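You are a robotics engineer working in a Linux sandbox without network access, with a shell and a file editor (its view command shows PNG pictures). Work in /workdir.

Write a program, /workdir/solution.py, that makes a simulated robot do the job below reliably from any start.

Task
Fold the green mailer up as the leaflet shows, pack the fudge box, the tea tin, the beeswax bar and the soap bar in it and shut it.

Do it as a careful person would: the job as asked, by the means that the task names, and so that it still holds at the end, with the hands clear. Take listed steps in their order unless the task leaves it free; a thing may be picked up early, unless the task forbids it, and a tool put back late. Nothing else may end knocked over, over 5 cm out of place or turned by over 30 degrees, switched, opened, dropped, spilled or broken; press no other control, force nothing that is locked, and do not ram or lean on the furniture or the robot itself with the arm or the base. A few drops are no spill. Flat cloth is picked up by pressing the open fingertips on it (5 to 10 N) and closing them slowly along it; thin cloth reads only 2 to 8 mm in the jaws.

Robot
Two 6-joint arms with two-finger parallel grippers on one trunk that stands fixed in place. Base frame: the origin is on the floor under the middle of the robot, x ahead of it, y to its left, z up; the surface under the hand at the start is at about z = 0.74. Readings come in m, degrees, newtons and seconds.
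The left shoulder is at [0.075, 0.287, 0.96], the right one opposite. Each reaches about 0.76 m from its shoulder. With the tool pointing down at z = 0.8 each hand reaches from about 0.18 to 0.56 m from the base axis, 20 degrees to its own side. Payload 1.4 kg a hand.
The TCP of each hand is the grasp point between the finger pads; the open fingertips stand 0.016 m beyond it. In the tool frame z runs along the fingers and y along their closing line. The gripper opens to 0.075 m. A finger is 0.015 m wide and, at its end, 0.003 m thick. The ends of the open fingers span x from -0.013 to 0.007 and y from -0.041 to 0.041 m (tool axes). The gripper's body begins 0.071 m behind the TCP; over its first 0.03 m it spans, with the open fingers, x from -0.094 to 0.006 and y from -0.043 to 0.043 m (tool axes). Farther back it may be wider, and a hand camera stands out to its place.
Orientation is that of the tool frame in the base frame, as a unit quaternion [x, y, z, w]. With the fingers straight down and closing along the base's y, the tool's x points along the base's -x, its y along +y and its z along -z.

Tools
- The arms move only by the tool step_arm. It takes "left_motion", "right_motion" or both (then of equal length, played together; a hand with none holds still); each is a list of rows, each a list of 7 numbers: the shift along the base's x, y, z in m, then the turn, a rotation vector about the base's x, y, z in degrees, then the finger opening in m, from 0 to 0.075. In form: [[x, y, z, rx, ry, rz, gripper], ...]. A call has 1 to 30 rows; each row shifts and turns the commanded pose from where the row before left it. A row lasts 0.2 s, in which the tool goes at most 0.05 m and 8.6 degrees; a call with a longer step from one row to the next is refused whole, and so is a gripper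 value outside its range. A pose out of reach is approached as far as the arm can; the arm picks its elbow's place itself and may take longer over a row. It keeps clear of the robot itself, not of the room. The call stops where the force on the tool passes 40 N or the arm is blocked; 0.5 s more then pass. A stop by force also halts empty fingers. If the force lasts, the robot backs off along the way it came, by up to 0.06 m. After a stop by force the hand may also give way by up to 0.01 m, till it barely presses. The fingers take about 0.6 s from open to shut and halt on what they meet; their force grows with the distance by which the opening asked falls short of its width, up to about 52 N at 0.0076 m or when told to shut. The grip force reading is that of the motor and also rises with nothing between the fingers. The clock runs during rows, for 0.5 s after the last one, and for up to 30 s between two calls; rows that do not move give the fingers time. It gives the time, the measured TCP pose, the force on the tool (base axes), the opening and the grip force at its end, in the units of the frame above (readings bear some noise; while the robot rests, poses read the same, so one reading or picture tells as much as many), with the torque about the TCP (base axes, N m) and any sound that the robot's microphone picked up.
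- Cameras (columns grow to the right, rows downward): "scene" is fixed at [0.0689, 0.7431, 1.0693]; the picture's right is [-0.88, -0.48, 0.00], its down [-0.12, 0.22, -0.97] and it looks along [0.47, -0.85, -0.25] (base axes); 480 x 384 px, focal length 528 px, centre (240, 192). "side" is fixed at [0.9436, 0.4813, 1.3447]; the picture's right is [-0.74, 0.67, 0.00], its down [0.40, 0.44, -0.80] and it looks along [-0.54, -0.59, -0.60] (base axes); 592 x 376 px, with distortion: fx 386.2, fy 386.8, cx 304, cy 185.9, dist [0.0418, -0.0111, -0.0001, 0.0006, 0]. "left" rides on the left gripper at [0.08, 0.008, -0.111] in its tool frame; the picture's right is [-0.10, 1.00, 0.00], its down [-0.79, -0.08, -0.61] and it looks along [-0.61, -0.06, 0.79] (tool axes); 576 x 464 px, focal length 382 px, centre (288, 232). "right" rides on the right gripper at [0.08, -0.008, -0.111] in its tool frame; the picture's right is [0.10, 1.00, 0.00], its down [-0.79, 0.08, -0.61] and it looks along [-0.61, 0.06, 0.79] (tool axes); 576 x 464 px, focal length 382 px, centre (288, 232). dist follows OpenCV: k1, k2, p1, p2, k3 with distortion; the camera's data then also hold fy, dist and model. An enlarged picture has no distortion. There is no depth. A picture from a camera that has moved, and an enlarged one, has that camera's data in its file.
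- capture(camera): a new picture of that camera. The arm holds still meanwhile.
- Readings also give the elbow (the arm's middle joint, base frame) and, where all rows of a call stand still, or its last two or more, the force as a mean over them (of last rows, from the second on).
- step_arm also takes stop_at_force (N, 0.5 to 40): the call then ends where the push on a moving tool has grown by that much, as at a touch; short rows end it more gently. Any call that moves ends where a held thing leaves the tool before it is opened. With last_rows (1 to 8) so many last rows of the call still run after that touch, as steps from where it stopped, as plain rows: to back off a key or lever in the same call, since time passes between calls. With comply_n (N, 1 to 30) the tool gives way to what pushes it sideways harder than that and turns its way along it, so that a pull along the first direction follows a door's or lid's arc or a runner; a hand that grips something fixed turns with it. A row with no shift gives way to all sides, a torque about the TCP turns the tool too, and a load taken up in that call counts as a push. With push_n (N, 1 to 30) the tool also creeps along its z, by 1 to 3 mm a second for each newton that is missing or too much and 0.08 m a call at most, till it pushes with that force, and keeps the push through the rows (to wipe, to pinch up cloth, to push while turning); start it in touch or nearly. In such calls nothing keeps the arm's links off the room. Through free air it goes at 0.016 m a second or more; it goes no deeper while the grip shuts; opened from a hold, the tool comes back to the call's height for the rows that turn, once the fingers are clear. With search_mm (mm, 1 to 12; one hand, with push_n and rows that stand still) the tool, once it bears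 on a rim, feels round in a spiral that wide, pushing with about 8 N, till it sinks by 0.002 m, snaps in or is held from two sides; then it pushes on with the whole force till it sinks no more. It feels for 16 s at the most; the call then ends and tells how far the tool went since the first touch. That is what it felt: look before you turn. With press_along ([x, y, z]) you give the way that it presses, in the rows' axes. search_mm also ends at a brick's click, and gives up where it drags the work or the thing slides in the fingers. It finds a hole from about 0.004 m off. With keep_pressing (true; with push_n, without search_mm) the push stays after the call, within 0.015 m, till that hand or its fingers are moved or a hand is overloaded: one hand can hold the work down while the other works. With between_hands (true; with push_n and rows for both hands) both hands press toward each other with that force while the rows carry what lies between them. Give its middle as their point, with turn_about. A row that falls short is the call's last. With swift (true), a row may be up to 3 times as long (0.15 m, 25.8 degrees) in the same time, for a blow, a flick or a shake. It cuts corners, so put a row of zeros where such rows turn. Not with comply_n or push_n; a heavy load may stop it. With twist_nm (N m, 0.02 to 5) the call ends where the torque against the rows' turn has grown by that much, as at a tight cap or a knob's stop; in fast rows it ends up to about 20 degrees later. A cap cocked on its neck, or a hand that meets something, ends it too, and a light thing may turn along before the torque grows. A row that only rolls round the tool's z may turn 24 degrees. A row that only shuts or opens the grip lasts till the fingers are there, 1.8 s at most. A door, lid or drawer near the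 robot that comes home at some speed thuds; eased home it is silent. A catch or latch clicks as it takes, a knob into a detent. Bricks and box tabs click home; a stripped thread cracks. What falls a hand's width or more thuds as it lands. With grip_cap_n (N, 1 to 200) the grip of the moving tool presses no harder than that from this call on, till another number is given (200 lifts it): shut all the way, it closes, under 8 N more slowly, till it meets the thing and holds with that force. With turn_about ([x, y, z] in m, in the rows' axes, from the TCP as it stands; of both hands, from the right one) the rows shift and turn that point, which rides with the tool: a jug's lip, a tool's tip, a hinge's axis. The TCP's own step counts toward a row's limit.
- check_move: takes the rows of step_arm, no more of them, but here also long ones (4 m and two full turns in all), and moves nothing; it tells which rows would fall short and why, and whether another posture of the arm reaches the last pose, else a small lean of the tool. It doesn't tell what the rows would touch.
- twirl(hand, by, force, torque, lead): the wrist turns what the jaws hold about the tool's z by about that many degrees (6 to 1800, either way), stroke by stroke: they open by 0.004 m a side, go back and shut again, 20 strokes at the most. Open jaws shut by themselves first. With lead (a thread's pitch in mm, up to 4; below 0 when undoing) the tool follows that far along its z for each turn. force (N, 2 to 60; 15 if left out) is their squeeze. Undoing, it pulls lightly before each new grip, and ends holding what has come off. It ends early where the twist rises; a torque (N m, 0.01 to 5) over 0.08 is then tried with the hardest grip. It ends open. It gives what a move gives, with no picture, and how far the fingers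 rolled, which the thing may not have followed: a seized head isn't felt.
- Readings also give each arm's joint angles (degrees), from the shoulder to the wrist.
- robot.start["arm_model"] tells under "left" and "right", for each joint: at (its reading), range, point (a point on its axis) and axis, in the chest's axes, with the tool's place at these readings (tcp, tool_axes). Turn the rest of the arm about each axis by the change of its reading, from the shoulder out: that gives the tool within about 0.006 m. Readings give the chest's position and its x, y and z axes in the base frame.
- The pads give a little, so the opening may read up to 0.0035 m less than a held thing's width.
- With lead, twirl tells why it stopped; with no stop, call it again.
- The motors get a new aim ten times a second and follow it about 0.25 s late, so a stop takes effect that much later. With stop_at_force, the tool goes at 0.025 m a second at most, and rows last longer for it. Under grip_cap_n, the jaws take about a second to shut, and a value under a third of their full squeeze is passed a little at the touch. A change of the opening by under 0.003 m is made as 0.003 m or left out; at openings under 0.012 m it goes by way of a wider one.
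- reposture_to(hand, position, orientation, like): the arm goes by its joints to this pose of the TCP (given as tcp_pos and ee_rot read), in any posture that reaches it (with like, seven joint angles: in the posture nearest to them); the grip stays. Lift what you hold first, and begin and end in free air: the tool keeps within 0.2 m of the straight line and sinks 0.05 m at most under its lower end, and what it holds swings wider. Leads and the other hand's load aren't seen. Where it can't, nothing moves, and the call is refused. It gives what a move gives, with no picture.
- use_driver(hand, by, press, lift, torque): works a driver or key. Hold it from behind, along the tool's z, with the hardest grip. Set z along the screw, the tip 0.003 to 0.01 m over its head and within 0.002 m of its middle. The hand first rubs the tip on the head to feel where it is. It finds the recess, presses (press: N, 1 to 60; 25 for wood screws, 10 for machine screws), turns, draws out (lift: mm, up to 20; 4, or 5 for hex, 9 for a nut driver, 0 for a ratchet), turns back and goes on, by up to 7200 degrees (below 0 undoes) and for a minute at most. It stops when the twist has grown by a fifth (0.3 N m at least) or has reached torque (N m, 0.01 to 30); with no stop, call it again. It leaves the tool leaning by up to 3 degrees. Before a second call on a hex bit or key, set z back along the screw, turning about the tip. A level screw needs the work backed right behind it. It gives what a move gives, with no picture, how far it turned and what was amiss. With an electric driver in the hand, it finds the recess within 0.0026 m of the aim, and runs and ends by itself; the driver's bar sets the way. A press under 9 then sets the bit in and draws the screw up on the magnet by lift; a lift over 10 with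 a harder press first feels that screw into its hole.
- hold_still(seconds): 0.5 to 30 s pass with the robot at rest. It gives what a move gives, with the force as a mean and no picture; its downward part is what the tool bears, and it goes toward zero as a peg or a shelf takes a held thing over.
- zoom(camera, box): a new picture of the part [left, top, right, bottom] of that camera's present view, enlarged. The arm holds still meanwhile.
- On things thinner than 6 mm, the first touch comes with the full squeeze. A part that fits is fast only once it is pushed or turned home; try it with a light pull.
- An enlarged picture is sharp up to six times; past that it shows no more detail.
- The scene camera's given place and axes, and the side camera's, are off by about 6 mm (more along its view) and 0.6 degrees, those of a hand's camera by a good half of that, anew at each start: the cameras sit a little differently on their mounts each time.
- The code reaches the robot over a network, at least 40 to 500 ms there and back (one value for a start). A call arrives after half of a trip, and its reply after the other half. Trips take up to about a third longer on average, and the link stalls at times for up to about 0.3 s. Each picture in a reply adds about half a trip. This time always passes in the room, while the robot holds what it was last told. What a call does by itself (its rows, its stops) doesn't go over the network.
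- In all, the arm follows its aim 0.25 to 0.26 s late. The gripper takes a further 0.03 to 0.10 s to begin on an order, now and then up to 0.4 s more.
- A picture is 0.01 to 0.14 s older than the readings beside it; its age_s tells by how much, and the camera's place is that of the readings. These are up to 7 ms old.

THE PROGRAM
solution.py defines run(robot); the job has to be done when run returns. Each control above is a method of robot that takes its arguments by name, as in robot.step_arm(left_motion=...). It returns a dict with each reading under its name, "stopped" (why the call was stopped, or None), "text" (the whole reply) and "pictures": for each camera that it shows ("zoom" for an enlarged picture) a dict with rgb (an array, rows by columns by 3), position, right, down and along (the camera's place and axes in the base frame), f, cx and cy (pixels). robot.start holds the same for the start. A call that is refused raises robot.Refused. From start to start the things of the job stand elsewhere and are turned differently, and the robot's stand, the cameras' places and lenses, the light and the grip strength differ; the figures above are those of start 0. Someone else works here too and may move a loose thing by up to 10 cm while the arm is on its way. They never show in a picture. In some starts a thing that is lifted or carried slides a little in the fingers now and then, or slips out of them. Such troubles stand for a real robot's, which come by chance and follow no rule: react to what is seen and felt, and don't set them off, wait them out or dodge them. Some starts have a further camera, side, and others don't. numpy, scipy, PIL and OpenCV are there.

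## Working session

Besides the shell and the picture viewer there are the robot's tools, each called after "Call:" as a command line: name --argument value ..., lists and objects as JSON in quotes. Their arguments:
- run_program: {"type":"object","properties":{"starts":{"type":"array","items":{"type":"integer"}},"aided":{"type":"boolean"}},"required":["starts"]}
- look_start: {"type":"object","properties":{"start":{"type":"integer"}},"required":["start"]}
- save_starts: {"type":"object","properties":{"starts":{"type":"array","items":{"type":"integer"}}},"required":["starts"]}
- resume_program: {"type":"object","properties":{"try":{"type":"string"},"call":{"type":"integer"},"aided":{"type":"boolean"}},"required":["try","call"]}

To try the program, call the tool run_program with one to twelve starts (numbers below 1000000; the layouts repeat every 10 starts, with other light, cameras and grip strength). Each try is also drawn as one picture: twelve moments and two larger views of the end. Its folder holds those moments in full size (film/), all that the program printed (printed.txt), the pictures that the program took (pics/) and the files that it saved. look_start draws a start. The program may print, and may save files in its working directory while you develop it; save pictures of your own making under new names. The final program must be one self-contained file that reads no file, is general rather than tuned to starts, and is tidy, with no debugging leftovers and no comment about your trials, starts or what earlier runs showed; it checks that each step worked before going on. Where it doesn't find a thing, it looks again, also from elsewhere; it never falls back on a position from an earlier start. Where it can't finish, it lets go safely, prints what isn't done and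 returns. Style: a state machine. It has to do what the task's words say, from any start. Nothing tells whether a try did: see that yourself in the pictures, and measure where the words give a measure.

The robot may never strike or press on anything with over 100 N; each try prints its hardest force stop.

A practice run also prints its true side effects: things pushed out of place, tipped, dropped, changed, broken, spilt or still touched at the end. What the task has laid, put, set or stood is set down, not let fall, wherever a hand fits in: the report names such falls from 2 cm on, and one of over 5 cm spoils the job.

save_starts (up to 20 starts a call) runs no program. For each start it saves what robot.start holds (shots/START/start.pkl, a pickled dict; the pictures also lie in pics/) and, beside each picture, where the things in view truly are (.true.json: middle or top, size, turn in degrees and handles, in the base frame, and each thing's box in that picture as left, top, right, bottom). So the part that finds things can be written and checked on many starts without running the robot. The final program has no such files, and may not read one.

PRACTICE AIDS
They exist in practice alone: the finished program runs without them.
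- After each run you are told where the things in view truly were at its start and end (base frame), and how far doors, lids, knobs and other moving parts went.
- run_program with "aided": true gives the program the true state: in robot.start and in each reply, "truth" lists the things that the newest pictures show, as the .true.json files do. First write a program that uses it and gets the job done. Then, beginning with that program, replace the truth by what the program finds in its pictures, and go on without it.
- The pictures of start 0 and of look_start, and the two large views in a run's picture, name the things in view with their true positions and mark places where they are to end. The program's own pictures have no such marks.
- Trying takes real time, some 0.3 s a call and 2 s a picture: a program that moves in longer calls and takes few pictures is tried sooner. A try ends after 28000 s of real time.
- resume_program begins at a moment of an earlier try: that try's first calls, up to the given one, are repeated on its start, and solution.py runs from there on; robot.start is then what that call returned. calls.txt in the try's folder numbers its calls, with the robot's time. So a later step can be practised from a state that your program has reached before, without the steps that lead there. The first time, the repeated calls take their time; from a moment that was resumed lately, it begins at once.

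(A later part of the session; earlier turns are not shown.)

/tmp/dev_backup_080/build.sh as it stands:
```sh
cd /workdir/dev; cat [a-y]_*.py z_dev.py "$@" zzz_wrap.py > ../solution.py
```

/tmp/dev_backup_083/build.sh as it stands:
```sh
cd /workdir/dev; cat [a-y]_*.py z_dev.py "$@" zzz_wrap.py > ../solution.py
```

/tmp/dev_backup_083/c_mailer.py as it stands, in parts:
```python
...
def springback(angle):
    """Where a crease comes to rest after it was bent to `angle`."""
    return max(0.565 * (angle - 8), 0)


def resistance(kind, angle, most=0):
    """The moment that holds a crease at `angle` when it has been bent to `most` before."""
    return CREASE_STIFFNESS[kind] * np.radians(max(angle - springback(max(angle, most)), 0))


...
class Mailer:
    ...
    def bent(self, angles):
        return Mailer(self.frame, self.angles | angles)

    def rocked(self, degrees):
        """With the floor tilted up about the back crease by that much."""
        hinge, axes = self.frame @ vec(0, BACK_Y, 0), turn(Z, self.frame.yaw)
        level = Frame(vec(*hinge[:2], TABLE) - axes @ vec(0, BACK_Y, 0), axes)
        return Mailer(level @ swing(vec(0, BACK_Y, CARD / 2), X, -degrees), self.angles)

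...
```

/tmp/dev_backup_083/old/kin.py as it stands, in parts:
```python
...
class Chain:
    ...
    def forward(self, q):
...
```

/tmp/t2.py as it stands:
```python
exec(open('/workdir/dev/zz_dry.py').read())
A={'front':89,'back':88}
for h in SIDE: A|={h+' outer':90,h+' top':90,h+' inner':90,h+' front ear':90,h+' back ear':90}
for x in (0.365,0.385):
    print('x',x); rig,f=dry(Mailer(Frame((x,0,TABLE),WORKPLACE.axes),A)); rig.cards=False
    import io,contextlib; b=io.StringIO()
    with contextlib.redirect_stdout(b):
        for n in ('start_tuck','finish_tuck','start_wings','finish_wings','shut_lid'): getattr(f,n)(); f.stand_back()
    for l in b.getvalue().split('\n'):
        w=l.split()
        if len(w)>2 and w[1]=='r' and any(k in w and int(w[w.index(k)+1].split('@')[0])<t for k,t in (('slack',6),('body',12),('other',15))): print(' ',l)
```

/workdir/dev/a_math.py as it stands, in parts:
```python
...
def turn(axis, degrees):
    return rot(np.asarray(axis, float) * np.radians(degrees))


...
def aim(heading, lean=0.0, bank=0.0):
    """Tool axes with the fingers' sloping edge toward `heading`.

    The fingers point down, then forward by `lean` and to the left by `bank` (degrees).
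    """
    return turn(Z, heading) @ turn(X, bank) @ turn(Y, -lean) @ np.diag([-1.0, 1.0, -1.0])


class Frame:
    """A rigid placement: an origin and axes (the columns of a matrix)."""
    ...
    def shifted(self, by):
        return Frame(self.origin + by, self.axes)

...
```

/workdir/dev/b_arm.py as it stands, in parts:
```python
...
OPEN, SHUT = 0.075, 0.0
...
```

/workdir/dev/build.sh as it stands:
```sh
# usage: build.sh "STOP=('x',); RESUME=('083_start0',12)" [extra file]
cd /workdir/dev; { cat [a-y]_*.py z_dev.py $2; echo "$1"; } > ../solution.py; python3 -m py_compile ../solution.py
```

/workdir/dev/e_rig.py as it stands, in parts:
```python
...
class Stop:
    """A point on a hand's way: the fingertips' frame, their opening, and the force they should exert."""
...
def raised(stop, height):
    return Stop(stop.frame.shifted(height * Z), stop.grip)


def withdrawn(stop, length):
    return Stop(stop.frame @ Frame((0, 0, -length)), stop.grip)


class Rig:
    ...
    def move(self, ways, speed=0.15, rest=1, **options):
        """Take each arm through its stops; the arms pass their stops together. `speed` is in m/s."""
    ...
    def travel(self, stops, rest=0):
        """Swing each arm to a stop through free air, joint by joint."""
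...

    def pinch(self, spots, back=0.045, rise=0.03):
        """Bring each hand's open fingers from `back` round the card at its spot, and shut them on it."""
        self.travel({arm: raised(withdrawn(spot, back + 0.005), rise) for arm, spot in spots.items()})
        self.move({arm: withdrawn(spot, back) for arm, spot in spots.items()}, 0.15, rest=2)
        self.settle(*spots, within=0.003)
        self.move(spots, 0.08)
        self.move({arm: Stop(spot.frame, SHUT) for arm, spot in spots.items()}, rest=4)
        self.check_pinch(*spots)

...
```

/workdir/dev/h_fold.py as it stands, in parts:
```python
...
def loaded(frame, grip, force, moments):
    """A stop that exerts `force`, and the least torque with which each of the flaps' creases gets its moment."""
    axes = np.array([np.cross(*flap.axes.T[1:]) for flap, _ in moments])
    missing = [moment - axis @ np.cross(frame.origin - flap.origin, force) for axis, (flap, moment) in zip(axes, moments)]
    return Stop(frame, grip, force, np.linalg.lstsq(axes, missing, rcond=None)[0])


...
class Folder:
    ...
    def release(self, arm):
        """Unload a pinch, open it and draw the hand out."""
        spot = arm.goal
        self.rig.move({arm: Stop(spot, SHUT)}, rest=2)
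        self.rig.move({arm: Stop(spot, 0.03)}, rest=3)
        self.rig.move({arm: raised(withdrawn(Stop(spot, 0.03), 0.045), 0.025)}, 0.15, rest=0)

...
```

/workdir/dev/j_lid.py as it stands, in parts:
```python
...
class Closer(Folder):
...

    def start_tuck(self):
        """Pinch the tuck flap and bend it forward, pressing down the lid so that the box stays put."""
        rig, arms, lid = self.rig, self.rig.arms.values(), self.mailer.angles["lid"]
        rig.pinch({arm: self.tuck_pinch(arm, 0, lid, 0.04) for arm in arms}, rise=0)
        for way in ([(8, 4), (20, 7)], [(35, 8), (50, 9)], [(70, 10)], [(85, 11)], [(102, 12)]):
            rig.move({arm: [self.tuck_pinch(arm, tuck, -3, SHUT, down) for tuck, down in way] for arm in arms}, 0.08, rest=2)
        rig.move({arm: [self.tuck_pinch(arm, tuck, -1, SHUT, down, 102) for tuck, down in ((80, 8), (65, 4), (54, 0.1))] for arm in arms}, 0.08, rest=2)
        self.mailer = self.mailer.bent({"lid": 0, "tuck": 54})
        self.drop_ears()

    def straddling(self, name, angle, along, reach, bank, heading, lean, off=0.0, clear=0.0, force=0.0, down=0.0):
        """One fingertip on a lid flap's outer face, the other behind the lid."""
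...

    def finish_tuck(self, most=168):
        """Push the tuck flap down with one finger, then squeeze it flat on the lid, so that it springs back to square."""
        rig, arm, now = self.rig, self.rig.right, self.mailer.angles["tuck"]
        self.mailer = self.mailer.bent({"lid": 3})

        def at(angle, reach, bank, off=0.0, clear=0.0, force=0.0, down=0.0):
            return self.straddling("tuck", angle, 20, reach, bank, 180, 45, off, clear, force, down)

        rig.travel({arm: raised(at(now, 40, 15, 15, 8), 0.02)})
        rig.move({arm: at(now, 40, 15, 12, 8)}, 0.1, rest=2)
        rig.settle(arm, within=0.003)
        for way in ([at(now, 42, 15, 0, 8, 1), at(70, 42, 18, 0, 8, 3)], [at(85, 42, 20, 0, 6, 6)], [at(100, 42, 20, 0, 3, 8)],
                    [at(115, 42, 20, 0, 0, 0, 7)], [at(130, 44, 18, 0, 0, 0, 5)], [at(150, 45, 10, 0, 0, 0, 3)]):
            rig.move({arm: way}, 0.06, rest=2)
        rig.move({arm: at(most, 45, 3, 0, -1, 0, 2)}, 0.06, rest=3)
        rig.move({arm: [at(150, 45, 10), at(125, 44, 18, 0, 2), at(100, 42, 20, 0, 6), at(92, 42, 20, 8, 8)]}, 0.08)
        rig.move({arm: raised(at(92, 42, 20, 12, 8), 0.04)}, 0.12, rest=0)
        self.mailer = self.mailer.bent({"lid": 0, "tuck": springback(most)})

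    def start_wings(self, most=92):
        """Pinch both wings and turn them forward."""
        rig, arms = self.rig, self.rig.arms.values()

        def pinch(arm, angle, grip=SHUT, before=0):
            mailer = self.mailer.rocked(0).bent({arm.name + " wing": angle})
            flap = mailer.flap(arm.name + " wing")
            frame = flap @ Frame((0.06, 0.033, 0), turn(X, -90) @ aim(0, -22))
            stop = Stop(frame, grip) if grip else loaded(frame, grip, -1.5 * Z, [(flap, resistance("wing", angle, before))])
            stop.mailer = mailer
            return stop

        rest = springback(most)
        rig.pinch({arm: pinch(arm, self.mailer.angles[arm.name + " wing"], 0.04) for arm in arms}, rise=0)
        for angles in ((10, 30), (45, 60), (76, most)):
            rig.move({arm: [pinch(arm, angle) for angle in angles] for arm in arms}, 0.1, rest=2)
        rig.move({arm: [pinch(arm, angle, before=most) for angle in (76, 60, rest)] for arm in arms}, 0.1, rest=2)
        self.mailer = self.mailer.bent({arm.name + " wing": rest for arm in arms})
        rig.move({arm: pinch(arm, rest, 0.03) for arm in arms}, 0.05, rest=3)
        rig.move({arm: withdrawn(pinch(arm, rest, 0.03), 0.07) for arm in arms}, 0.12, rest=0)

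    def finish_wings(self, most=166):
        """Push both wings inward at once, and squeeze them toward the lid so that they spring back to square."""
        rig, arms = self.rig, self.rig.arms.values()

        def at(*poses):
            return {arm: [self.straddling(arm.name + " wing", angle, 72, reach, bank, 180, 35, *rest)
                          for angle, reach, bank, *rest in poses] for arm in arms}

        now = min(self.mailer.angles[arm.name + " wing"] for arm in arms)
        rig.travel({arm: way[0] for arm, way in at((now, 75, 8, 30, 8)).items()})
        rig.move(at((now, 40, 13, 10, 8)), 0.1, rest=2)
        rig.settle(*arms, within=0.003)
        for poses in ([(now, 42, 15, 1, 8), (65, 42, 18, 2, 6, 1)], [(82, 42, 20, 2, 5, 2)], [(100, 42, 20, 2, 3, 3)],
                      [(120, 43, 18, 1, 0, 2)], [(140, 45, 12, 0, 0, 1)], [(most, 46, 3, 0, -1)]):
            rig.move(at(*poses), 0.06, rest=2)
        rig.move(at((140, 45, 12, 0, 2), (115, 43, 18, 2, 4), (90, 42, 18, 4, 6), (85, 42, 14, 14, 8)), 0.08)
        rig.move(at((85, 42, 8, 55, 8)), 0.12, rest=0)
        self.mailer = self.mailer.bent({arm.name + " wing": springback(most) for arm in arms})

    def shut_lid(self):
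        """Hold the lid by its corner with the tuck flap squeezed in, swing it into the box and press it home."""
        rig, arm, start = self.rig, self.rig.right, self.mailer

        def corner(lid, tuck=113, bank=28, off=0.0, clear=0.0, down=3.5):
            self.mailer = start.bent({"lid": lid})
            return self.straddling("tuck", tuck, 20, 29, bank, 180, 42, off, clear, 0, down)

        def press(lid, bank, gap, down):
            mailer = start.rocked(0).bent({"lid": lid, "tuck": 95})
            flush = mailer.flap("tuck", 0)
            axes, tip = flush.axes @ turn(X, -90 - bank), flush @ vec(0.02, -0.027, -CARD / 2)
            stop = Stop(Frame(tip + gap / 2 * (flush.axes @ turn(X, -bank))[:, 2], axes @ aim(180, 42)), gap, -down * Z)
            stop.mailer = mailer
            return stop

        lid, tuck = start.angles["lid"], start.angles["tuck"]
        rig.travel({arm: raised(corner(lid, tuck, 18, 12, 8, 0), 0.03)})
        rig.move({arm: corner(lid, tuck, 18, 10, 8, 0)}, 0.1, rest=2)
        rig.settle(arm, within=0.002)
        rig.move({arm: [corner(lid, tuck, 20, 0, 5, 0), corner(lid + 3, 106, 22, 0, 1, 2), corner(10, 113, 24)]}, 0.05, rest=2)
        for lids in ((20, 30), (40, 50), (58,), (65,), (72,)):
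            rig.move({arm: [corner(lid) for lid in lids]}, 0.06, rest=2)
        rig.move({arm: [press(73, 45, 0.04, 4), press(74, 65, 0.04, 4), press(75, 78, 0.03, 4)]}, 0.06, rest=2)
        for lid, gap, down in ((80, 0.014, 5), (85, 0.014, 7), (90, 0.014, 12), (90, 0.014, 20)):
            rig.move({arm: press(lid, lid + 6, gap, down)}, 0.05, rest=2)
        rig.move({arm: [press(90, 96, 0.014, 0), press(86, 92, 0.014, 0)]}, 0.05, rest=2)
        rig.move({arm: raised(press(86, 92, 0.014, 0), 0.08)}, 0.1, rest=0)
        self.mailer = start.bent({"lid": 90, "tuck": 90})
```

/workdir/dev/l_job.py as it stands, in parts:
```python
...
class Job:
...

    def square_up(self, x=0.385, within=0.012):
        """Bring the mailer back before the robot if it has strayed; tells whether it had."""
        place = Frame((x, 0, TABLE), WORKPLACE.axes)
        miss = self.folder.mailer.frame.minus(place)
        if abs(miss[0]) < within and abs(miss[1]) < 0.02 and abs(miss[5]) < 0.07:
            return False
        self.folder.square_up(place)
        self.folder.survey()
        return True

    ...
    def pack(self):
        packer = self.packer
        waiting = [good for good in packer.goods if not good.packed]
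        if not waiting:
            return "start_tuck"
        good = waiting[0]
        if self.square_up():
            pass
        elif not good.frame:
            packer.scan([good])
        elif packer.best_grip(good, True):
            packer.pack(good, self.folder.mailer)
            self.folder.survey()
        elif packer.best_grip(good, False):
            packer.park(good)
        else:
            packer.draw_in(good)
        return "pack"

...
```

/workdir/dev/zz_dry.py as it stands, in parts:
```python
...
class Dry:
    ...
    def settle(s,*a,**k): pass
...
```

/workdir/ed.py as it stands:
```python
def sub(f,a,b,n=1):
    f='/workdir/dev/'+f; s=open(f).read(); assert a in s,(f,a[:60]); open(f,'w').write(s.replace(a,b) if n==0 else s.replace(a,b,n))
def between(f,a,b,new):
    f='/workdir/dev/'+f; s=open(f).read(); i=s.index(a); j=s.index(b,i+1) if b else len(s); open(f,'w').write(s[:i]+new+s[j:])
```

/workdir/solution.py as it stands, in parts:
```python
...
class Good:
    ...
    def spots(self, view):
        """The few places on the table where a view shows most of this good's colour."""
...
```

```bash
cd /workdir; python3 - <<'E'
from ed import *
sub('e_rig.py','''    def pinch(self, spots, back=0.045, rise=0.03):
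        """Bring each hand's open fingers from `back` round the card at its spot, and shut them on it."""
        self.travel({arm: raised(withdrawn(spot, back + 0.005), rise) for arm, spot in spots.items()})
        self.move({arm: withdrawn(spot, back) for arm, spot in spots.items()}, 0.15, rest=2)
''','''    def pinch(self, spots, back=0.045, aside=0.0, rise=0.03):
        """Bring each hand's open fingers from `back` and `aside` round the card at its spot, and shut them on it."""
        ready = {arm: Stop(withdrawn(spot, back).frame.shifted(aside * arm.side * Y), spot.grip) for arm, spot in spots.items()}
        self.travel({arm: raised(withdrawn(spot, 0.005), rise) for arm, spot in ready.items()})
        self.move(ready, 0.15, rest=2)
''')
sub('j_lid.py','for arm in arms}, rise=0)\n        for way in','for arm in arms}, 0.02, 0.035, 0)\n        for way in')
sub('j_lid.py','''20, reach, bank, 180, 45, off, clear, force, down)''','''20, reach, bank, 180, np.interp(angle, [92, 130], [52, 45]), off, clear, force, down)''')
sub('j_lid.py','''20, 29, bank, 180, 42, off, clear, 0, down)''','''20, 29, bank, 180, np.interp(lid, [5, 30], [52, 42]), off, clear, 0, down)''')
sub('j_lid.py','raised(at(now, 40, 15, 15, 8), 0.02)','raised(at(now, 40, 10, 15, 8), 0.02)')
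sub('j_lid.py','raised(at(92, 42, 20, 12, 8), 0.04)','raised(at(92, 42, 12, 12, 8), 0.035)')
sub('j_lid.py','raised(corner(lid, tuck, 18, 12, 8, 0), 0.03)','raised(corner(lid, tuck, 12, 12, 8, 0), 0.03)')
sub('l_job.py','def square_up(self, x=0.385, within=0.012)','def square_up(self, x=0.378, within=0.012)')
for st in ('start_tuck','finish_tuck','start_wings','finish_wings','shut_lid'):
    sub('l_job.py',f'''        self.folder.{st}()
''',f'''        self.square_up()
        self.folder.{st}()
''')
E
sed -i 's/(0.365,0.385)/(0.388,)/; s/rig.cards=False/rig.cards=True/' /tmp/t2.py; sed -i "s/if len(w)>2 and w\[1\]=='r' and any(/if len(w)>2 and w[1]=='r' and ('[' in l and ('tuck' in l[:12] or 'lid' in l[:9] or 'pinch' in l)) or len(w)>2 and w[1]=='r' and any(/" /tmp/t2.py; python3 /tmp/t2.py | cut -c1-200
```

```text
x 0.388
  pinch:162 r [0]-1:tuck/finger
  start_tuck:19 r [0]-1:tuck/finger [1]-1:tuck/finger
  start_tuck:19 r [0]-1:tuck/finger [1]-1:tuck/finger
  start_tuck:19 r [0]-1:tuck/finger
  start_tuck:19 r slack 10@0 [0]-1:tuck/finger
  start_tuck:19 r slack -9@0 [0]-1:tuck/finger
  start_tuck:20 r slack -2@0 [0]-1:tuck/finger [1]-1:tuck/finger [2]-1:tuck/finger
  finish_tuck:49 r [0]1:tuck/finger [1]3:tuck/finger,10:lid/finger
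  finish_tuck:49 r [0]3:tuck/finger,7:lid/finger
  finish_tuck:49 r [0]3:tuck/finger,4:lid/finger
  finish_tuck:49 r [0]1:lid/finger,3:tuck/finger
  finish_tuck:49 r [0]1:lid/finger,2:tuck/finger
  finish_tuck:49 r [0]1:lid/finger,2:tuck/finger,8:right wing/cam
  finish_tuck:50 r [0]-1:lid/finger,1:tuck/finger,6:right wing/cam
  finish_tuck:51 r [0]1:lid/finger,2:tuck/finger,8:right wing/cam [1]2:tuck/finger,3:lid/finger [2]3:tuck/finger,7:lid/finger [3]9:lid/finger
  pinch:162 r [0]-1:right wing/finger
  shut_lid:113 r slack 6@0 [0]9:lid/finger
  shut_lid:115 r slack 6@0 [0]3:tuck/finger,6:lid/finger [1]2:lid/finger,2:tuck/finger [2]1:lid/finger,2:tuck/finger
  shut_lid:117 r [0]2:lid/finger,3:tuck/finger [1]3:lid/finger,3:tuck/finger
  shut_lid:117 r [0]3:lid/finger,3:tuck/finger [1]3:lid/finger,3:tuck/finger
  shut_lid:117 r [0]3:lid/finger,3:tuck/finger
  shut_lid:117 r [0]3:lid/finger,3:tuck/finger
  shut_lid:117 r [0]3:lid/finger,3:tuck/finger
  shut_lid:118 r [0]3:lid/finger,5:tuck/finger [1]4:lid/finger [2]2:tuck/finger,3:lid/finger
  shut_lid:120 r [0]4:lid/finger,8:tuck/finger
  shut_lid:120 r [0]5:lid/finger,10:tuck/finger
  shut_lid:120 r [0]4:lid/finger
  shut_lid:120 r [0]4:lid/finger
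  shut_lid:121 r [0]4:lid/finger [1]5:lid/finger,10:tuck/finger
```

```bash
cd /workdir; python3 - <<'E'
from ed import *
sub('j_lid.py','[(85, 11)], [(102, 12)]','[(85, 11)], [(98, 12)]')
sub('j_lid.py','down, 102) for tuck, down in ((80, 8), (65, 4), (54, 0.1))','down, 98) for tuck, down in ((80, 8), (65, 4), (52, 0.1))')
sub('j_lid.py','"tuck": 54','"tuck": 52')
E
cd dev; sh build.sh "STOP=(); RESUME=('090*',439)"
```

```text
(no output)
```

Call:
resume_program --try "090_start4" --call 439 --aided true

```text
start 4: the program ran to its end; ended at 1049 s after 157 calls; force stops 0; side effects: none; picture: runs/091_start4/film.png
truly, at the start (base frame, m): green mailer middle [0.433, -0.01, 0.741], turned -111.0 degrees; fudge box middle [0.356, 0.246, 0.749], turned -53.0 degrees; green mailer inside top [0.436, -0.011, 0.743], turned -111.0 degrees; tea tin middle [0.486, 0.392, 0.749], turned 112.0 degrees; beeswax bar middle [0.4, -0.333, 0.748], turned -3.0 degrees; soap bar middle [0.68, -0.422, 0.749], turned 9.0 degrees; green mailer left front ear middle [0.392, 0.151, 0.741], turned to -0.0 degrees (shut 90.0, open 0.0); green mailer front wall middle [0.342, 0.026, 0.741], turned to 0.0 degrees (shut 90.0, open 0.0); green mailer left outer wall middle [0.484, 0.121, 0.741], turned to 0.0 degrees (shut 90.0, open 0.0); green mailer left wall top middle [0.496, 0.153, 0.741], turned to 0.0 degrees (shut 90.0, open 0.0); green mailer right front ear middle [0.293, -0.1, 0.741], turned to -0.0 degrees (shut 90.0, open 0.0); green mailer left inner wall middle [0.509, 0.185, 0.741], turned to 0.0 degrees (shut 90.0, open 0.0); green mailer right outer wall middle [0.382, -0.14, 0.741], turned to 0.0 degrees (shut 90.0, open 0.0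); green mailer right wall top middle [0.369, -0.173, 0.741], turned to 0.0 degrees (shut 90.0, open 0.0); green mailer right inner wall middle [0.357, -0.204, 0.741], turned to 0.0 degrees (shut 90.0, open 0.0); green mailer left back ear middle [0.572, 0.081, 0.741], turned to 0.0 degrees (shut 90.0, open 0.0)
truly, at the end (base frame, m): green mailer middle [0.367, 0.011, 0.741], turned -96.0 degrees; fudge box middle [0.359, 0.072, 0.752], turned -6.0 degrees; green mailer inside top [0.371, 0.011, 0.743], turned -96.0 degrees; tea tin middle [0.349, 0.008, 0.752], turned 176.0 degrees; beeswax bar middle [0.397, -0.056, 0.751], turned 84.0 degrees; soap bar middle [0.338, -0.048, 0.752], turned -5.0 degrees; green mailer left lid wing middle [0.433, 0.126, 0.87], turned to 0.1 degrees (shut 90.0, open 0.0); green mailer right lid wing middle [0.409, -0.114, 0.87], turned to -1.1 degrees (shut 90.0, open 0.0); green mailer left wall top middle [0.377, 0.116, 0.805], turned to 80.5 degrees (shut 90.0, open 0.0); green mailer left front ear middle [0.341, 0.12, 0.772], turned to 89.6 degrees (shut 90.0, open 0.0); green mailer tuck flap middle [0.387, 0.009, 0.948], turned to 47.2 degrees (shut 90.0, open 0.0); green mailer left outer wall middle [0.378, 0.119, 0.773], turned to 89.6 degrees (shut 90.0, open 0.0); green mailer right wall top middle [0.356, -0.093, 0.805], turned to 81.7 degrees (shut 90.0, open 0.0); green mailer left inner wall middle [0.377, 0.112, 0.775], turned to 98.8 degrees (shut 90.0, open 0.0); green mailer left back ear middle [0.413, 0.112, 0.771], turned to 89.6 degrees (shut 90.0, open 0.0); green mailer right outer wall middle [0.356, -0.097, 0.773], turned to 89.6 degrees (shut 90.0, open 0.0)
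truly, parts that move: green mailer left front ear turns from 90 (shut) to 0 (open) degrees: -0 at the start, -0 to 89.6 on the way, 89.6 at the end; green mailer front wall turns from 90 (shut) to 0 (open) degrees: 0 at the start, 0 to 89.6 on the way, 89.6 at the end; green mailer left outer wall turns from 90 (shut) to 0 (open) degrees: 0 at the start, 0 to 89.6 on the way, 89.6 at the end; green mailer left wall top turns from 90 (shut) to 0 (open) degrees: 0 at the start, 0 to 80.5 on the way, 80.5 at the end; green mailer right front ear turns from 90 (shut) to 0 (open) degrees: -0 at the start, -0 to 89.6 on the way, 89.6 at the end; green mailer left inner wall turns from 90 (shut) to 0 (open) degrees: 0 at the start, 0 to 98.9 on the way, 98.8 at the end; green mailer right outer wall turns from 90 (shut) to 0 (open) degrees: 0 at the start, 0 to 89.6 on the way, 89.6 at the end; green mailer right wall top turns from 90 (shut) to 0 (open) degrees: 0 at the start, 0 to 81.8 on the way, 81.7 at the end
```

```bash
cd /workdir; ./lg 091 220 | sed 's/ LfE=[0-9]* LbE=[0-9]* Louter=[0-9]* Ltop=[0-9()]* Linner=[0-9()]*//; s/ RfE=[0-9]* RbE=[0-9]* Router=[0-9]* Rtop=[0-9()]* Rinner=[0-9()]*//' | head -70
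```

```text
# 091_start4
== pack @439 t=798
 loc tea [482 397] -69 e[-4 5] -1 c0.57 d[ 4 -2]
 put tea [372 2] 0 e[-2 7] 0 t0
 see 385 0 -90 t0 err [-8 7] 0 sh 0.44 front=88 back=88 LfE=90 LbE=89 Louter=95(90) Ltop=87(80) Linner=89(99)
== pack @459 t=0
 loc soap [ 510 -422] 11 e[-6 8] 1 c0.85 d[-1 0]
 put soap [366 -58] 0 e[-3 8] -1 t0
 see 385 -2 -90 t0 err [-8 5] 0 sh 0.50 front=88 back=88 LfE=91 LbE=89 Louter=95(90) Ltop=81 Linner=89(99)
== pack @483 t=0
 loc fudg [374 440] 23 e[-5 11] -1 c0.67 d[ 4 -1]
 put fudg [375 59] 0 e[-3 7] 0 t0
 see 387 1 -90 t0 err [-6 8] 0 sh 0.60 front=87 back=88 LfE=90 LbE=89 Louter=93(90) Ltop=90(80) Linner=97
== pack @505 t=0
== start_tuck @505 t=0
 see 387 -1 -90 t0 err [-6 6] 0 sh 0.63 front=88 back=89 tuck=52 LfE=88 LbE=88 Louter=93(90) Ltop=92(80) Linner=96
== start_tuck @526 t=0
== finish_tuck @526 t=0
 see 368 -4 -94 t0 err [-6 5] -0 sh 0.59 front=88 back=91 lid=7 tuck=50 LfE=83(90) LbE=84 Louter=93(90) Ltop=92(80) Linner=96
== finish_tuck @542 t=0
 see 375 2 -91 t0 err [-6 7] -0 sh 0.61 front=87 back=89 lid=7 tuck=49 LfE=83(90) LbE=84 Louter=93(90) Ltop=91(80) Linner=97
 see 360 -2 -97 t0 err [-6 6] 0 sh 0.61 front=88 back=91 lid=8 tuck=49 LfE=84(90) LbE=82 Louter=91 Ltop=90(80) Linner=98
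== finish_tuck @570 t=0
 see 375 21 -91 t0 err [-6 7] -0 sh 0.59 front=87 back=89 lid=7 tuck=47 LfE=83(90) LbE=83(90) Louter=92 Ltop=89(80) Linner=99
 see 361 17 -96 t0 err [-6 6] 0 sh 0.59 front=89 back=91 lid=9 tuck=47 LfE=83(90) LbE=83(90) Louter=92 Ltop=90(80) Linner=97
STOPPED at finish_tuck
```

```bash
cd /workdir; ./lv 091 505 542 260 | sed -E 's/ (LfE|LbE|RfE|RbE|Louter|Router|Ltop|Rtop|Linner|Rinner)=[0-9()-]*//g' | cut -c1-200; grep -ln "finish_tuck\|def at(angle" runs/0[67]*/solution.py runs/08[0-3]*/solution.py | tr '\n' ' '
```

```text
== pack @505 t=0
== start_tuck @505 t=0
 [508] .pinch travel lr | 393 -7 741 -90.0
 [509] .pinch l [-115.3 71.3 241.8] m[-2 2 0] r1 g39.9 F2 ; r [117. 70.3 242.3] m[4 2 1] r1 g39.7 F2 | 393 -7 741 -90.0
 [511] .pinch l [-64. 69. 231.6] m[-2 0 1] r0 g39.9 F1 ; r [61.1 69.2 230. ] m[-1 0 0] r0 g39.7 F4 | 393 -7 741 -90.0 back=89
 [512] .pinch l [-63.7 68.7 229.8] m[-2 0 0] r0 g2.0 F2 ; r [61.1 69.7 229.8] m[-1 1 0] r0 g2.0 F3 | 394 -7 742 -90.0 tuck=2
 [513] .start_tuck l [-64.3 63.9 230.7] m[-2 -8 2] r2 g2.0 P[3 2 -9] F11 ; r [61.1 64.3 231.7] m[-1 -8 3] r1 g2.0 P[-2 2 -8] F9 | 394 -7 742 -90.0 tuck=14
 [514] .start_tuck l [-61.7 53. 223.3] m[0 -3 4] r1 g2.0 P[3 4 -11] F10 ; r [60.8 54.7 224.2] m[-1 -1 5] r1 g2.0 P[-1 2 -10] F9 | 394 -7 742 -90.0 tuck=49 lid=-3
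 [515] .start_tuck l [-61. 49.6 213.4] m[1 1 4] r1 g2.1 P[-1 0 -10] F11 ; r [60.3 51.3 213.9] m[-2 3 5] r1 g2.0 P[3 -2 -9] F11 | 394 -7 742 -90.0 tuck=72 lid=-5
 [516] .start_tuck l [-61. 45.2 203.1] m[1 0 3] r1 g2.1 P[-1 1 -11] F12 ; r [61.1 47. 204.3] m[-1 1 4] r1 g2.0 P[1 0 -11] F12 | 394 -7 742 -90.0 tuck=87 lid=-6
 [517] .start_tuck l [-61.5 46.7 198.2] m[0 1 5] r3 g3.3 P[0 1 -13] F10 ; r [59.7 46.9 199.9] m[-2 2 7] r3 g2.4 P[1 0 -13] F14 | 394 -7 742 -90.0 tuck=96 lid=-6
 [518] .start_tuck l [-65.7 47.8 217.7] m[-4 -1 0] r0 g2.0 P[4 4 -2] F1 ; r [61.2 46.9 217.6] m[-1 -2 0] r1 g2.0 P[-1 1 -1] F1 | 393 -7 742 -90.0 tuck=53 lid=-2
 [519] .drop_ears l [-62.9 48.2 221.6] m[-1 -1 4] r1 g30.0 F2 ; r [60.4 48.3 219.5] m[-2 -1 2] r0 g30.0 F2 | 393 -7 741 -90.0 tuck=50
 [520] .drop_ears l [-101.3 25.2 281.9] m[2 -2 5] r1 g30.0 F5 ; r [100.2 26.1 279.7] m[-3 -2 3] r1 g30.0 F4 | 393 -7 741 -90.0 tuck=50
 [523] .stand_back travel lr | 393 -7 741 -90.0
 see 387 -1 -90 t0 err [-6 6] 0 sh 0.63 front=88 back=89 tuck=52
== start_tuck @526 t=0
== finish_tuck @526 t=0
 [527] .finish_tuck travel r | 393 -7 741 -90.0 tuck=50 back=89
 [528] .finish_tuck r [17.3 54.4 226.7] m[-3 -2 2] r1 g34.8 F4 | 393 -7 741 -90.0 tuck=51 back=89
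 [530] .finish_tuck r [20.4 47.3 195.6] m[0 -2 -6] r1 g50.6 P[1 -1 -1] F4 | 393 -7 741 -90.0 tuck=54 lid=13 back=91
 [531] .finish_tuck r [24.4 51.3 172.5] m[4 4 -17] r2 g53.5 P[1 -1 -2] F3 | 392 -7 741 -90.0 lid=20 tuck=50 back=91
 [532] .finish_tuck r [30.3 65.7 151.6] m[10 20 -28] r6 g49.4 P[0 -2 -1] F2 | 392 -7 741 -90.0 lid=15 tuck=49 back=91
 [533] .finish_tuck r [31.5 54.9 144.6] m[11 9 -25] r4 g42.3 P[0 -1 -1] F4 | 382 -7 741 -91.0 lid=15 tuck=49 back=91
 [534] .finish_tuck r [29.7 56. 140.3] m[10 8 -20] r3 g38.3 P[0 -1 0] F2 | 382 -7 741 -91.0 lid=14 tuck=49 back=91
 [535] .finish_tuck r [27. 55.6 140.8] m[7 2 -13] r2 g25.1 P[0 0 0] F7 | 382 -7 741 -91.0 lid=11 tuck=49 back=91
 [536] .finish_tuck r [23.9 59.5 142.1] m[4 -1 -8] r2 g11.1 P[0 0 0] F6 | 382 -7 741 -91.0 lid=9 tuck=49 back=91
 [537] .finish_tuck r [20. 50.8 189. ] m[0 3 -3] r1 g55.3 F3 | 374 -9 742 -94.0 tuck=49 lid=10 back=91
 [538] .finish_tuck r [20.1 48. 235.3] m[0 1 0] r0 g52.4 F5 | 374 -9 741 -94.0 tuck=49 lid=7 back=91
 [539] .stand_back travel lr | 374 -9 741 -94.0 tuck=49
 see 368 -4 -94 t0 err [-6 5] -0 sh 0.59 front=88 back=91 lid=7 tuck=50
== finish_tuck @542 t=0
runs/078_start0/solution.py runs/079_start0/solution.py runs/080_start0/solution.py runs/081_start11/solution.py runs/081_start12/solution.py runs/081_start13/solution.py runs/081_start14/solution.py runs/081_start15/solution.py runs/081_start16/solution.py runs/081_start17/solution.py runs/081_start18/solution.py runs/081_start19/solution.py runs/081_start20/solution.py runs/082_start13/solution.py 
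```

```bash
cd /workdir/runs; for d in 075* 076* 077* 078* 079* 080*; do echo "# $d $(grep -c . $d/log.txt)"; grep -i "tuck=" $d/log.txt | sed -E 's/ (LfE|LbE|RfE|RbE|Louter|Router|Ltop|Rtop|Linner|Rinner|front)=[0-9()-]*//g; s/  */ /g' | cut -c1-170 | awk 'NR<=0'; done; grep -n "def finish_tuck" -A24 078*/solution.py | cut -c1-170 | head -40;  sed -E 's/ (LfE|LbE|RfE|RbE|Louter|Router|Ltop|Rtop|Linner|Rinner|front)=[0-9()-]*//g; s/  */ /g' 078*/log.txt | cut -c1-150 | head -24
```

```text
# 075_start0 10
# 076_start0 13
# 077_start0 15
# 078_start0 42
# 079_start0 27
# 080_start0 20
1415:    def finish_tuck(self):
1416-        """Push the tuck flap down with one finger, then squeeze it flat on the lid, so that it springs back to square."""
1417-        rig, arm, now = self.rig, self.rig.right, self.mailer.angles["tuck"]
1418-        self.mailer = self.mailer.bent({"lid": 3})
1419-
1420-        def at(angle, reach, bank, off=0.0, clear=0.0, force=0.0, down=0.0):
1421-            return self.straddling("tuck", angle, 20, reach, bank, 180, 45, off, clear, force, down)
1422-
1423-        rig.travel({arm: raised(at(now, 40, 15, 15, 8), 0.02)})
1424-        rig.move({arm: at(now, 40, 15, 12, 8)}, 0.1, rest=2)
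1425-        rig.settle(arm, within=0.003)
1426-        for way in ([at(now, 42, 15, 0, 8, 1), at(70, 42, 18, 0, 8, 5)], [at(85, 42, 20, 0, 6, 10)], [at(100, 42, 20, 0, 3, 15)],
1427-                    [at(115, 42, 20, 0, 0, 0, 14)], [at(130, 44, 18, 0, -2, 0, 9)], [at(150, 45, 10, 0, -3, 0, 4)]):
1428-            rig.move({arm: way}, 0.06, rest=2)
1429-        flat = at(176, 45, 0).frame
1430-        rig.move({arm: Stop(flat, SHUT, -2 * Z)}, 0.06, rest=4)
1431-        rig.move({arm: [at(150, 45, 10), at(125, 44, 18, 0, 2), at(100, 42, 20, 0, 6), at(92, 42, 20, 8, 8)]}, 0.08)
1432-        rig.move({arm: raised(at(92, 42, 20, 12, 8), 0.04)}, 0.12, rest=0)
1433-        self.mailer = self.mailer.bent({"lid": 0, "tuck": 94})
1434-
1435-    def fold_wings(self, most=166):
1436-        """Roll both wings over at once, and squeeze them toward the lid so that they spring back to square."""
1437-        rig, arms = self.rig, self.rig.arms.values()
1438-
1439-        def at(*poses):
[400] travel lr [395, -11, 741] -92.0 Rback ear=90 Lback ear=90
[401] l at [-102.7 70.7 254.3] miss [-3.8 -0.4 -1.7] r1 g39.7 ; r at [102.1 72.8 256. ] miss [ 3.2 1.7 -0. ] r1 g39.7 [395, -11, 741] -92.0 Lback ear=
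[404] l at [-62.8 70.3 232.8] miss [-0.8 -0.3 2.6] r0 g39.7 ; r at [ 60.8 71.4 234.4] miss [-1.2 0.8 4.2] r1 g39.7 [395, -11, 741] -92.0 Rback ear=90 
[405] l at [-63.2 72. 232.3] miss [-1.2 1.4 2.1] r1 g2.1 ; r at [ 60.4 69.9 232. ] miss [-1.6 -0.7 1.8] r1 g2.1 [394, -12, 741] -91.0 tuck=2 lid=-2 Rb
[406] l at [-63.9 61.7 233. ] miss [-1.9 -5. 4.5] r1 g2.1 P [ 2.7 2. -8.7] ; r at [ 59.7 59.4 232.7] miss [-2.3 -7.4 4.2] r1 g2.1 P [-1.2 1.4 -8.4] [3
[407] l at [-64.2 50.6 224.6] miss [-2.3 -0.1 5.8] r1 g2.1 P [ 3.5 3.3 -11.2] ; r at [ 60.4 50.4 224.9] miss [-1.7 -0.4 6. ] r1 g2.1 P [ -1.5 2.6 -10.
[408] l at [-63.9 44.8 213.5] miss [-1.9 1.1 5.1] r2 g2.1 P [ 2. 3. -11.8] ; r at [ 61.2 46.8 214.4] miss [-0.8 3.1 5.8] r2 g2.1 P [ 2.1 -0.6 -9.7] [3
[409] l at [-64.6 43.2 205.1] miss [-2.6 2.2 5.7] r2 g2.1 P [ 0.7 2.7 -11.7] ; r at [ 60.5 44. 204.8] miss [-1.5 2.9 5.2] r2 g2.1 P [ 1.8 -0.8 -11.3] 
[410] l at [-65.7 48.3 198.1] miss [-3.9 7. 8.5] r3 g2.9 P [ -1.1 -0.3 -12.7] ; r at [ 62.4 50.3 198. ] miss [0.5 8.8 8.1] r4 g4.0 P [ 3.3 -4.6 -11.8]
[411] l at [-63.6 43.5 217.4] miss [-1.6 -0.3 1.1] r0 g2.1 P [ 1.6 1.6 -1.1] ; r at [ 63.6 44.1 216.2] miss [ 1.6 0.4 -0.1] r1 g2.1 P [-2.2 1.4 -0.8] 
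[412] l at [-62.4 45.2 221.9] miss [-0.4 1.5 5.6] r1 g30.0 ; r at [ 62.2 45.1 218.8] miss [0.2 1.4 2.5] r1 g30.0 [394, -12, 741] -92.0 tuck=53 Rback e
[413] l at [-101.9 19.3 283. ] miss [ 1. -1.9 9.1] r1 g30.0 ; r at [101.6 20.8 281.2] miss [-1.3 -0.4 7.2] r1 g30.0 [394, -12, 741] -92.0 tuck=53 Rbac
[414] travel l [394, -12, 741] -92.0 tuck=53 Rback ear=90 back=89
checkpoint t1 call 414
[415] travel r [394, -12, 741] -92.0 tuck=53 back=89 Rback ear=90
[416] r at [ 19.3 55.4 224.1] miss [-0.7 0.8 0.3] r1 g35.9 [394, -12, 741] -92.0 tuck=53 back=89 Rback ear=90
[417] r at [ 20.3 41.8 198.4] miss [ 0.3 -6.3 -3.1] r2 g51.0 P [-0.5 -0.3 -3.7] [394, -12, 741] -92.0 tuck=72 lid=9 back=91 Rback ear=90
[418] r at [ 22.9 38.8 185.3] miss [ 2.9 -7.4 -4.4] r2 g51.4 P [-0.8 0.5 -8.7] [394, -12, 741] -92.0 tuck=94 lid=14 back=91 Rback ear=90
[419] r at [ 33.5 55.1 144.4] miss [ 13.5 9.8 -34.9] r7 g48.5 P [-0.2 0.4 -5. ] [395, -12, 742] -92.0 tuck=144 back=89 Rback ear=90
[420] r at [ 33.1 50.4 144. ] miss [ 13.1 5. -25.7] r6 g42.8 P [-1.7 -1.5 -7.1] [401, -10, 742] -95.0 tuck=142 lid=2 back=89 Rback ear=90
[421] r at [ 32.8 49.3 143. ] miss [ 12.8 2.6 -17.9] r6 g35.7 P [-2.8 -0.9 -4.6] [400, -10, 742] -95.0 tuck=149 lid=3 back=90 Rback ear=90
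[422] r at [ 31.6 45. 139.4] miss [ 11.6 -6.8 -14.1] r4 g22.7 P [-1.9 0.7 -1.8] [397, -11, 741] -95.0 tuck=162 lid=7 back=91 Rback ear=90
[423] r at [ 28.8 48.9 141.2] miss [ 8.8 -14.3 -8.2] r5 g9.9 P [-3. 1.9 -2.4] [392, -8, 741] -94.0 tuck=172 lid=3 back=90 Rback ear=90
[424] r at [ 17.7 46.7 196.7] miss [-2.3 0. 4.6] r1 g55.4 [397, -5, 741] -92.0 tuck=99 back=90 Rback ear=90
```

```bash
cd /workdir; python3 - <<'E'
from ed import *
between('j_lid.py','    def finish_tuck(','    def finish_wings','''    def wing_pinch(self, arm, angle, grip=SHUT, up=0.06):
        mailer = self.mailer.rocked(0).bent({arm.name + " wing": angle})
        stop = Stop(mailer.flap(arm.name + " wing") @ Frame((up, 0.033, 0), turn(X, -90) @ aim(0, -22)), grip)
        stop.mailer = mailer
        return stop

    def finish_tuck(self, most=168):
        """Hold the lid up by a wing; push the tuck flap down and squeeze it nearly flat, so that it springs back to square."""
        rig, arm, other, now = self.rig, self.rig.right, self.rig.left, self.mailer.angles["tuck"]
        rig.pinch({other: self.wing_pinch(other, self.mailer.angles["left wing"], 0.04, 0.09)}, rise=0)
        self.mailer = self.mailer.bent({"lid": 0})
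        backward = self.mailer.frame.axes[:, 1]

        def at(angle, reach, bank, off=0.0, clear=0.0, force=0.0, down=0.0):
            return self.straddling("tuck", angle, 20, reach, bank, 180, np.interp(angle, [92, 130], [52, 45]), off, clear, force, down)

        def prop(force):
            return Stop(self.wing_pinch(other, 0, SHUT, 0.09).frame, SHUT, force * backward - 2 * Z)

        rig.move({other: prop(0)}, 0.05)
        rig.travel({arm: raised(at(now, 40, 10, 15, 8), 0.02)})
        rig.move({arm: at(now, 42, 15, 12, 8)}, 0.1, rest=2)
        rig.settle(arm, within=0.003)
        for way, force in ((at(now, 44, 15, 0, 8, 0, 1), 1), (at(70, 44, 18, 0, 8, 0, 5), 2.5), (at(85, 44, 20, 0, 6, 0, 9), 3.5),
                           (at(100, 44, 20, 0, 3, 12), 2), (at(115, 44, 20, 0, 0, 0, 11), 0), (at(130, 44, 18, 0, -1, 0, 7), 0),
                           (at(150, 45, 10, 0, -2, 0, 3), 0), (at(most, 45, 3, 0, -2, 0, 1), 0)):
            rig.move({arm: way, other: prop(force)}, 0.06, rest=2)
        rig.move({arm: [at(150, 45, 10), at(125, 44, 18, 0, 2), at(100, 42, 20, 0, 6), at(92, 42, 20, 8, 8)]}, 0.08)
        rig.move({arm: raised(at(92, 42, 12, 12, 8), 0.035)}, 0.12, rest=0)
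        self.mailer = self.mailer.bent({"tuck": springback(most)})
        self.release(other)

    def start_wings(self, most=92):
        """Pinch both wings and turn them forward."""
        rig, arms, rest = self.rig, self.rig.arms.values(), springback(most)

        def turned(arm, angle, before=0):
            flap = self.mailer.rocked(0).flap(arm.name + " wing", angle)
            return loaded(self.wing_pinch(arm, angle).frame, SHUT, -1.5 * Z, [(flap, resistance("wing", angle, before))])

        rig.pinch({arm: self.wing_pinch(arm, self.mailer.angles[arm.name + " wing"], 0.04) for arm in arms}, rise=0)
        for angles in ((10, 30), (45, 60), (76, most)):
            rig.move({arm: [turned(arm, angle) for angle in angles] for arm in arms}, 0.1, rest=2)
        rig.move({arm: [turned(arm, angle, most) for angle in (76, 60, rest)] for arm in arms}, 0.1, rest=2)
        self.mailer = self.mailer.bent({arm.name + " wing": rest for arm in arms})
        rig.move({arm: self.wing_pinch(arm, rest, 0.03) for arm in arms}, 0.05, rest=3)
        rig.move({arm: withdrawn(self.wing_pinch(arm, rest, 0.03), 0.07) for arm in arms}, 0.12, rest=0)

''')
E
sed -i "s/for n in ('start_tuck','finish_tuck','start_wings','finish_wings','shut_lid')/for n in ('start_tuck','finish_tuck')/; s/w\[1\]=='r' and ('\[' in l/w[1]=='l' and ('[' in l/; s/len(w)>2 and w\[1\]=='r' and any/len(w)>2 and any/" /tmp/t2.py; python3 /tmp/t2.py | cut -c1-160 | tail -n +8; cd dev;  sh build.sh "STOP=(); RESUME=('091*',526); TRIES=2"
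```

```text
  start_tuck:19 r slack -6@0 [0]-1:tuck/finger
  start_tuck:20 l slack -0@0 [0]-1:tuck/finger [1]-1:tuck/finger [2]-1:tuck/finger
  start_tuck:20 r slack -0@0 [0]-1:tuck/finger [1]-1:tuck/finger [2]-1:tuck/finger
  pinch:162 l [0]-1:left wing/finger
  finish_tuck:55 l [0]-1:left wing/finger
  finish_tuck:56 r slack 4@7
  finish_tuck:57 r slack 3@0
  finish_tuck:62 l [0]-1:left wing/finger
  finish_tuck:62 l [0]-1:left wing/finger
  finish_tuck:62 l [0]-1:left wing/finger
  finish_tuck:62 l [0]-1:left wing/finger
  finish_tuck:62 l [0]-1:left wing/finger
  finish_tuck:62 l [0]-1:left wing/finger
  finish_tuck:62 l [0]-1:left wing/finger
  finish_tuck:62 l [0]-1:left wing/finger
```

Call:
resume_program --try "091_start4" --call 526 --aided true

```text
start 4: the program ran to its end; ended at 1133 s after 105 calls; force stops 1, the hardest at 40 N; side effects: gift mailer lid is still touched; gift mailer flap is still touched; picture: runs/092_start4/film.png
truly, at the start (base frame, m): green mailer middle [0.433, -0.01, 0.741], turned -111.0 degrees; fudge box middle [0.356, 0.246, 0.749], turned -53.0 degrees; green mailer inside top [0.436, -0.011, 0.743], turned -111.0 degrees; tea tin middle [0.486, 0.392, 0.749], turned 112.0 degrees; beeswax bar middle [0.4, -0.333, 0.748], turned -3.0 degrees; soap bar middle [0.68, -0.422, 0.749], turned 9.0 degrees; green mailer left front ear middle [0.392, 0.151, 0.741], turned to -0.0 degrees (shut 90.0, open 0.0); green mailer front wall middle [0.342, 0.026, 0.741], turned to 0.0 degrees (shut 90.0, open 0.0); green mailer left outer wall middle [0.484, 0.121, 0.741], turned to 0.0 degrees (shut 90.0, open 0.0); green mailer left wall top middle [0.496, 0.153, 0.741], turned to 0.0 degrees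 (shut 90.0, open 0.0); green mailer right front ear middle [0.293, -0.1, 0.741], turned to -0.0 degrees (shut 90.0, open 0.0); green mailer left inner wall middle [0.509, 0.185, 0.741], turned to 0.0 degrees (shut 90.0, open 0.0); green mailer right outer wall middle [0.382, -0.14, 0.741], turned to 0.0 degrees (shut 90.0, open 0.0); green mailer right wall top middle [0.369, -0.173, 0.741], turned to 0.0 degrees (shut 90.0, open 0.0); green mailer right inner wall middle [0.357, -0.204, 0.741], turned to 0.0 degrees (shut 90.0, open 0.0); green mailer left back ear middle [0.572, 0.081, 0.741], turned to 0.0 degrees (shut 90.0, open 0.0)
truly, at the end (base frame, m): green mailer middle [0.413, 0.001, 0.741], turned -86.0 degrees; fudge box middle [0.389, 0.059, 0.752], turned 5.0 degrees; tea tin middle [0.389, -0.004, 0.752], turned -176.0 degrees; beeswax bar middle [0.453, -0.059, 0.751], turned 100.0 degrees; soap bar middle [0.39, -0.062, 0.752], turned 4.0 degrees; green mailer tuck flap middle [0.34, -0.004, 0.808], turned to 78.6 degrees (shut 90.0, open 0.0); green mailer lid middle [0.415, 0.001, 0.819], turned to 75.7 degrees (shut 90.0, open 0.0); green mailer front wall middle [0.347, -0.004, 0.773], turned to 91.2 degrees (shut 90.0, open 0.0); green mailer right lid wing middle [0.414, -0.097, 0.797], turned to 89.6 degrees (shut 90.0, open 0.0); green mailer right wall top middle [0.42, -0.104, 0.805], turned to 79.9 degrees (shut 90.0, open 0.0); green mailer right front ear middle [0.384, -0.107, 0.771], turned to 89.6 degrees (shut 90.0, open 0.0); green mailer right inner wall middle [0.42, -0.101, 0.775], turned to 99.4 degrees (shut 90.0, open 0.0); green mailer right outer wall middle [0.42, -0.108, 0.773], turned to 89.7 degrees (shut 90.0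, open 0.0); green mailer left lid wing middle [0.401, 0.097, 0.797], turned to 91.3 degrees (shut 90.0, open 0.0); green mailer back wall middle [0.479, 0.005, 0.773], turned to 91.2 degrees (shut 90.0, open 0.0); green mailer left wall top middle [0.406, 0.106, 0.805], turned to 80.5 degrees (shut 90.0, open 0.0)
truly, parts that move: green mailer left front ear turns from 90 (shut) to 0 (open) degrees: -0 at the start, -0 to 89.6 on the way, 89.6 at the end; green mailer front wall turns from 90 (shut) to 0 (open) degrees: 0 at the start, 0 to 91.2 on the way, 91.2 at the end; green mailer left outer wall turns from 90 (shut) to 0 (open) degrees: 0 at the start, 0 to 89.6 on the way, 89.6 at the end; green mailer left wall top turns from 90 (shut) to 0 (open) degrees: 0 at the start, 0 to 80.5 on the way, 80.5 at the end; green mailer right front ear turns from 90 (shut) to 0 (open) degrees: -0 at the start, -0 to 89.6 on the way, 89.6 at the end; green mailer left inner wall turns from 90 (shut) to 0 (open) degrees: 0 at the start, 0 to 98.9 on the way, 98.8 at the end; green mailer right outer wall turns from 90 (shut) to 0 (open) degrees: 0 at the start, 0 to 89.7 on the way, 89.7 at the end; green mailer right wall top turns from 90 (shut) to 0 (open) degrees: 0 at the start, 0 to 80 on the way, 79.9 at the end
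```

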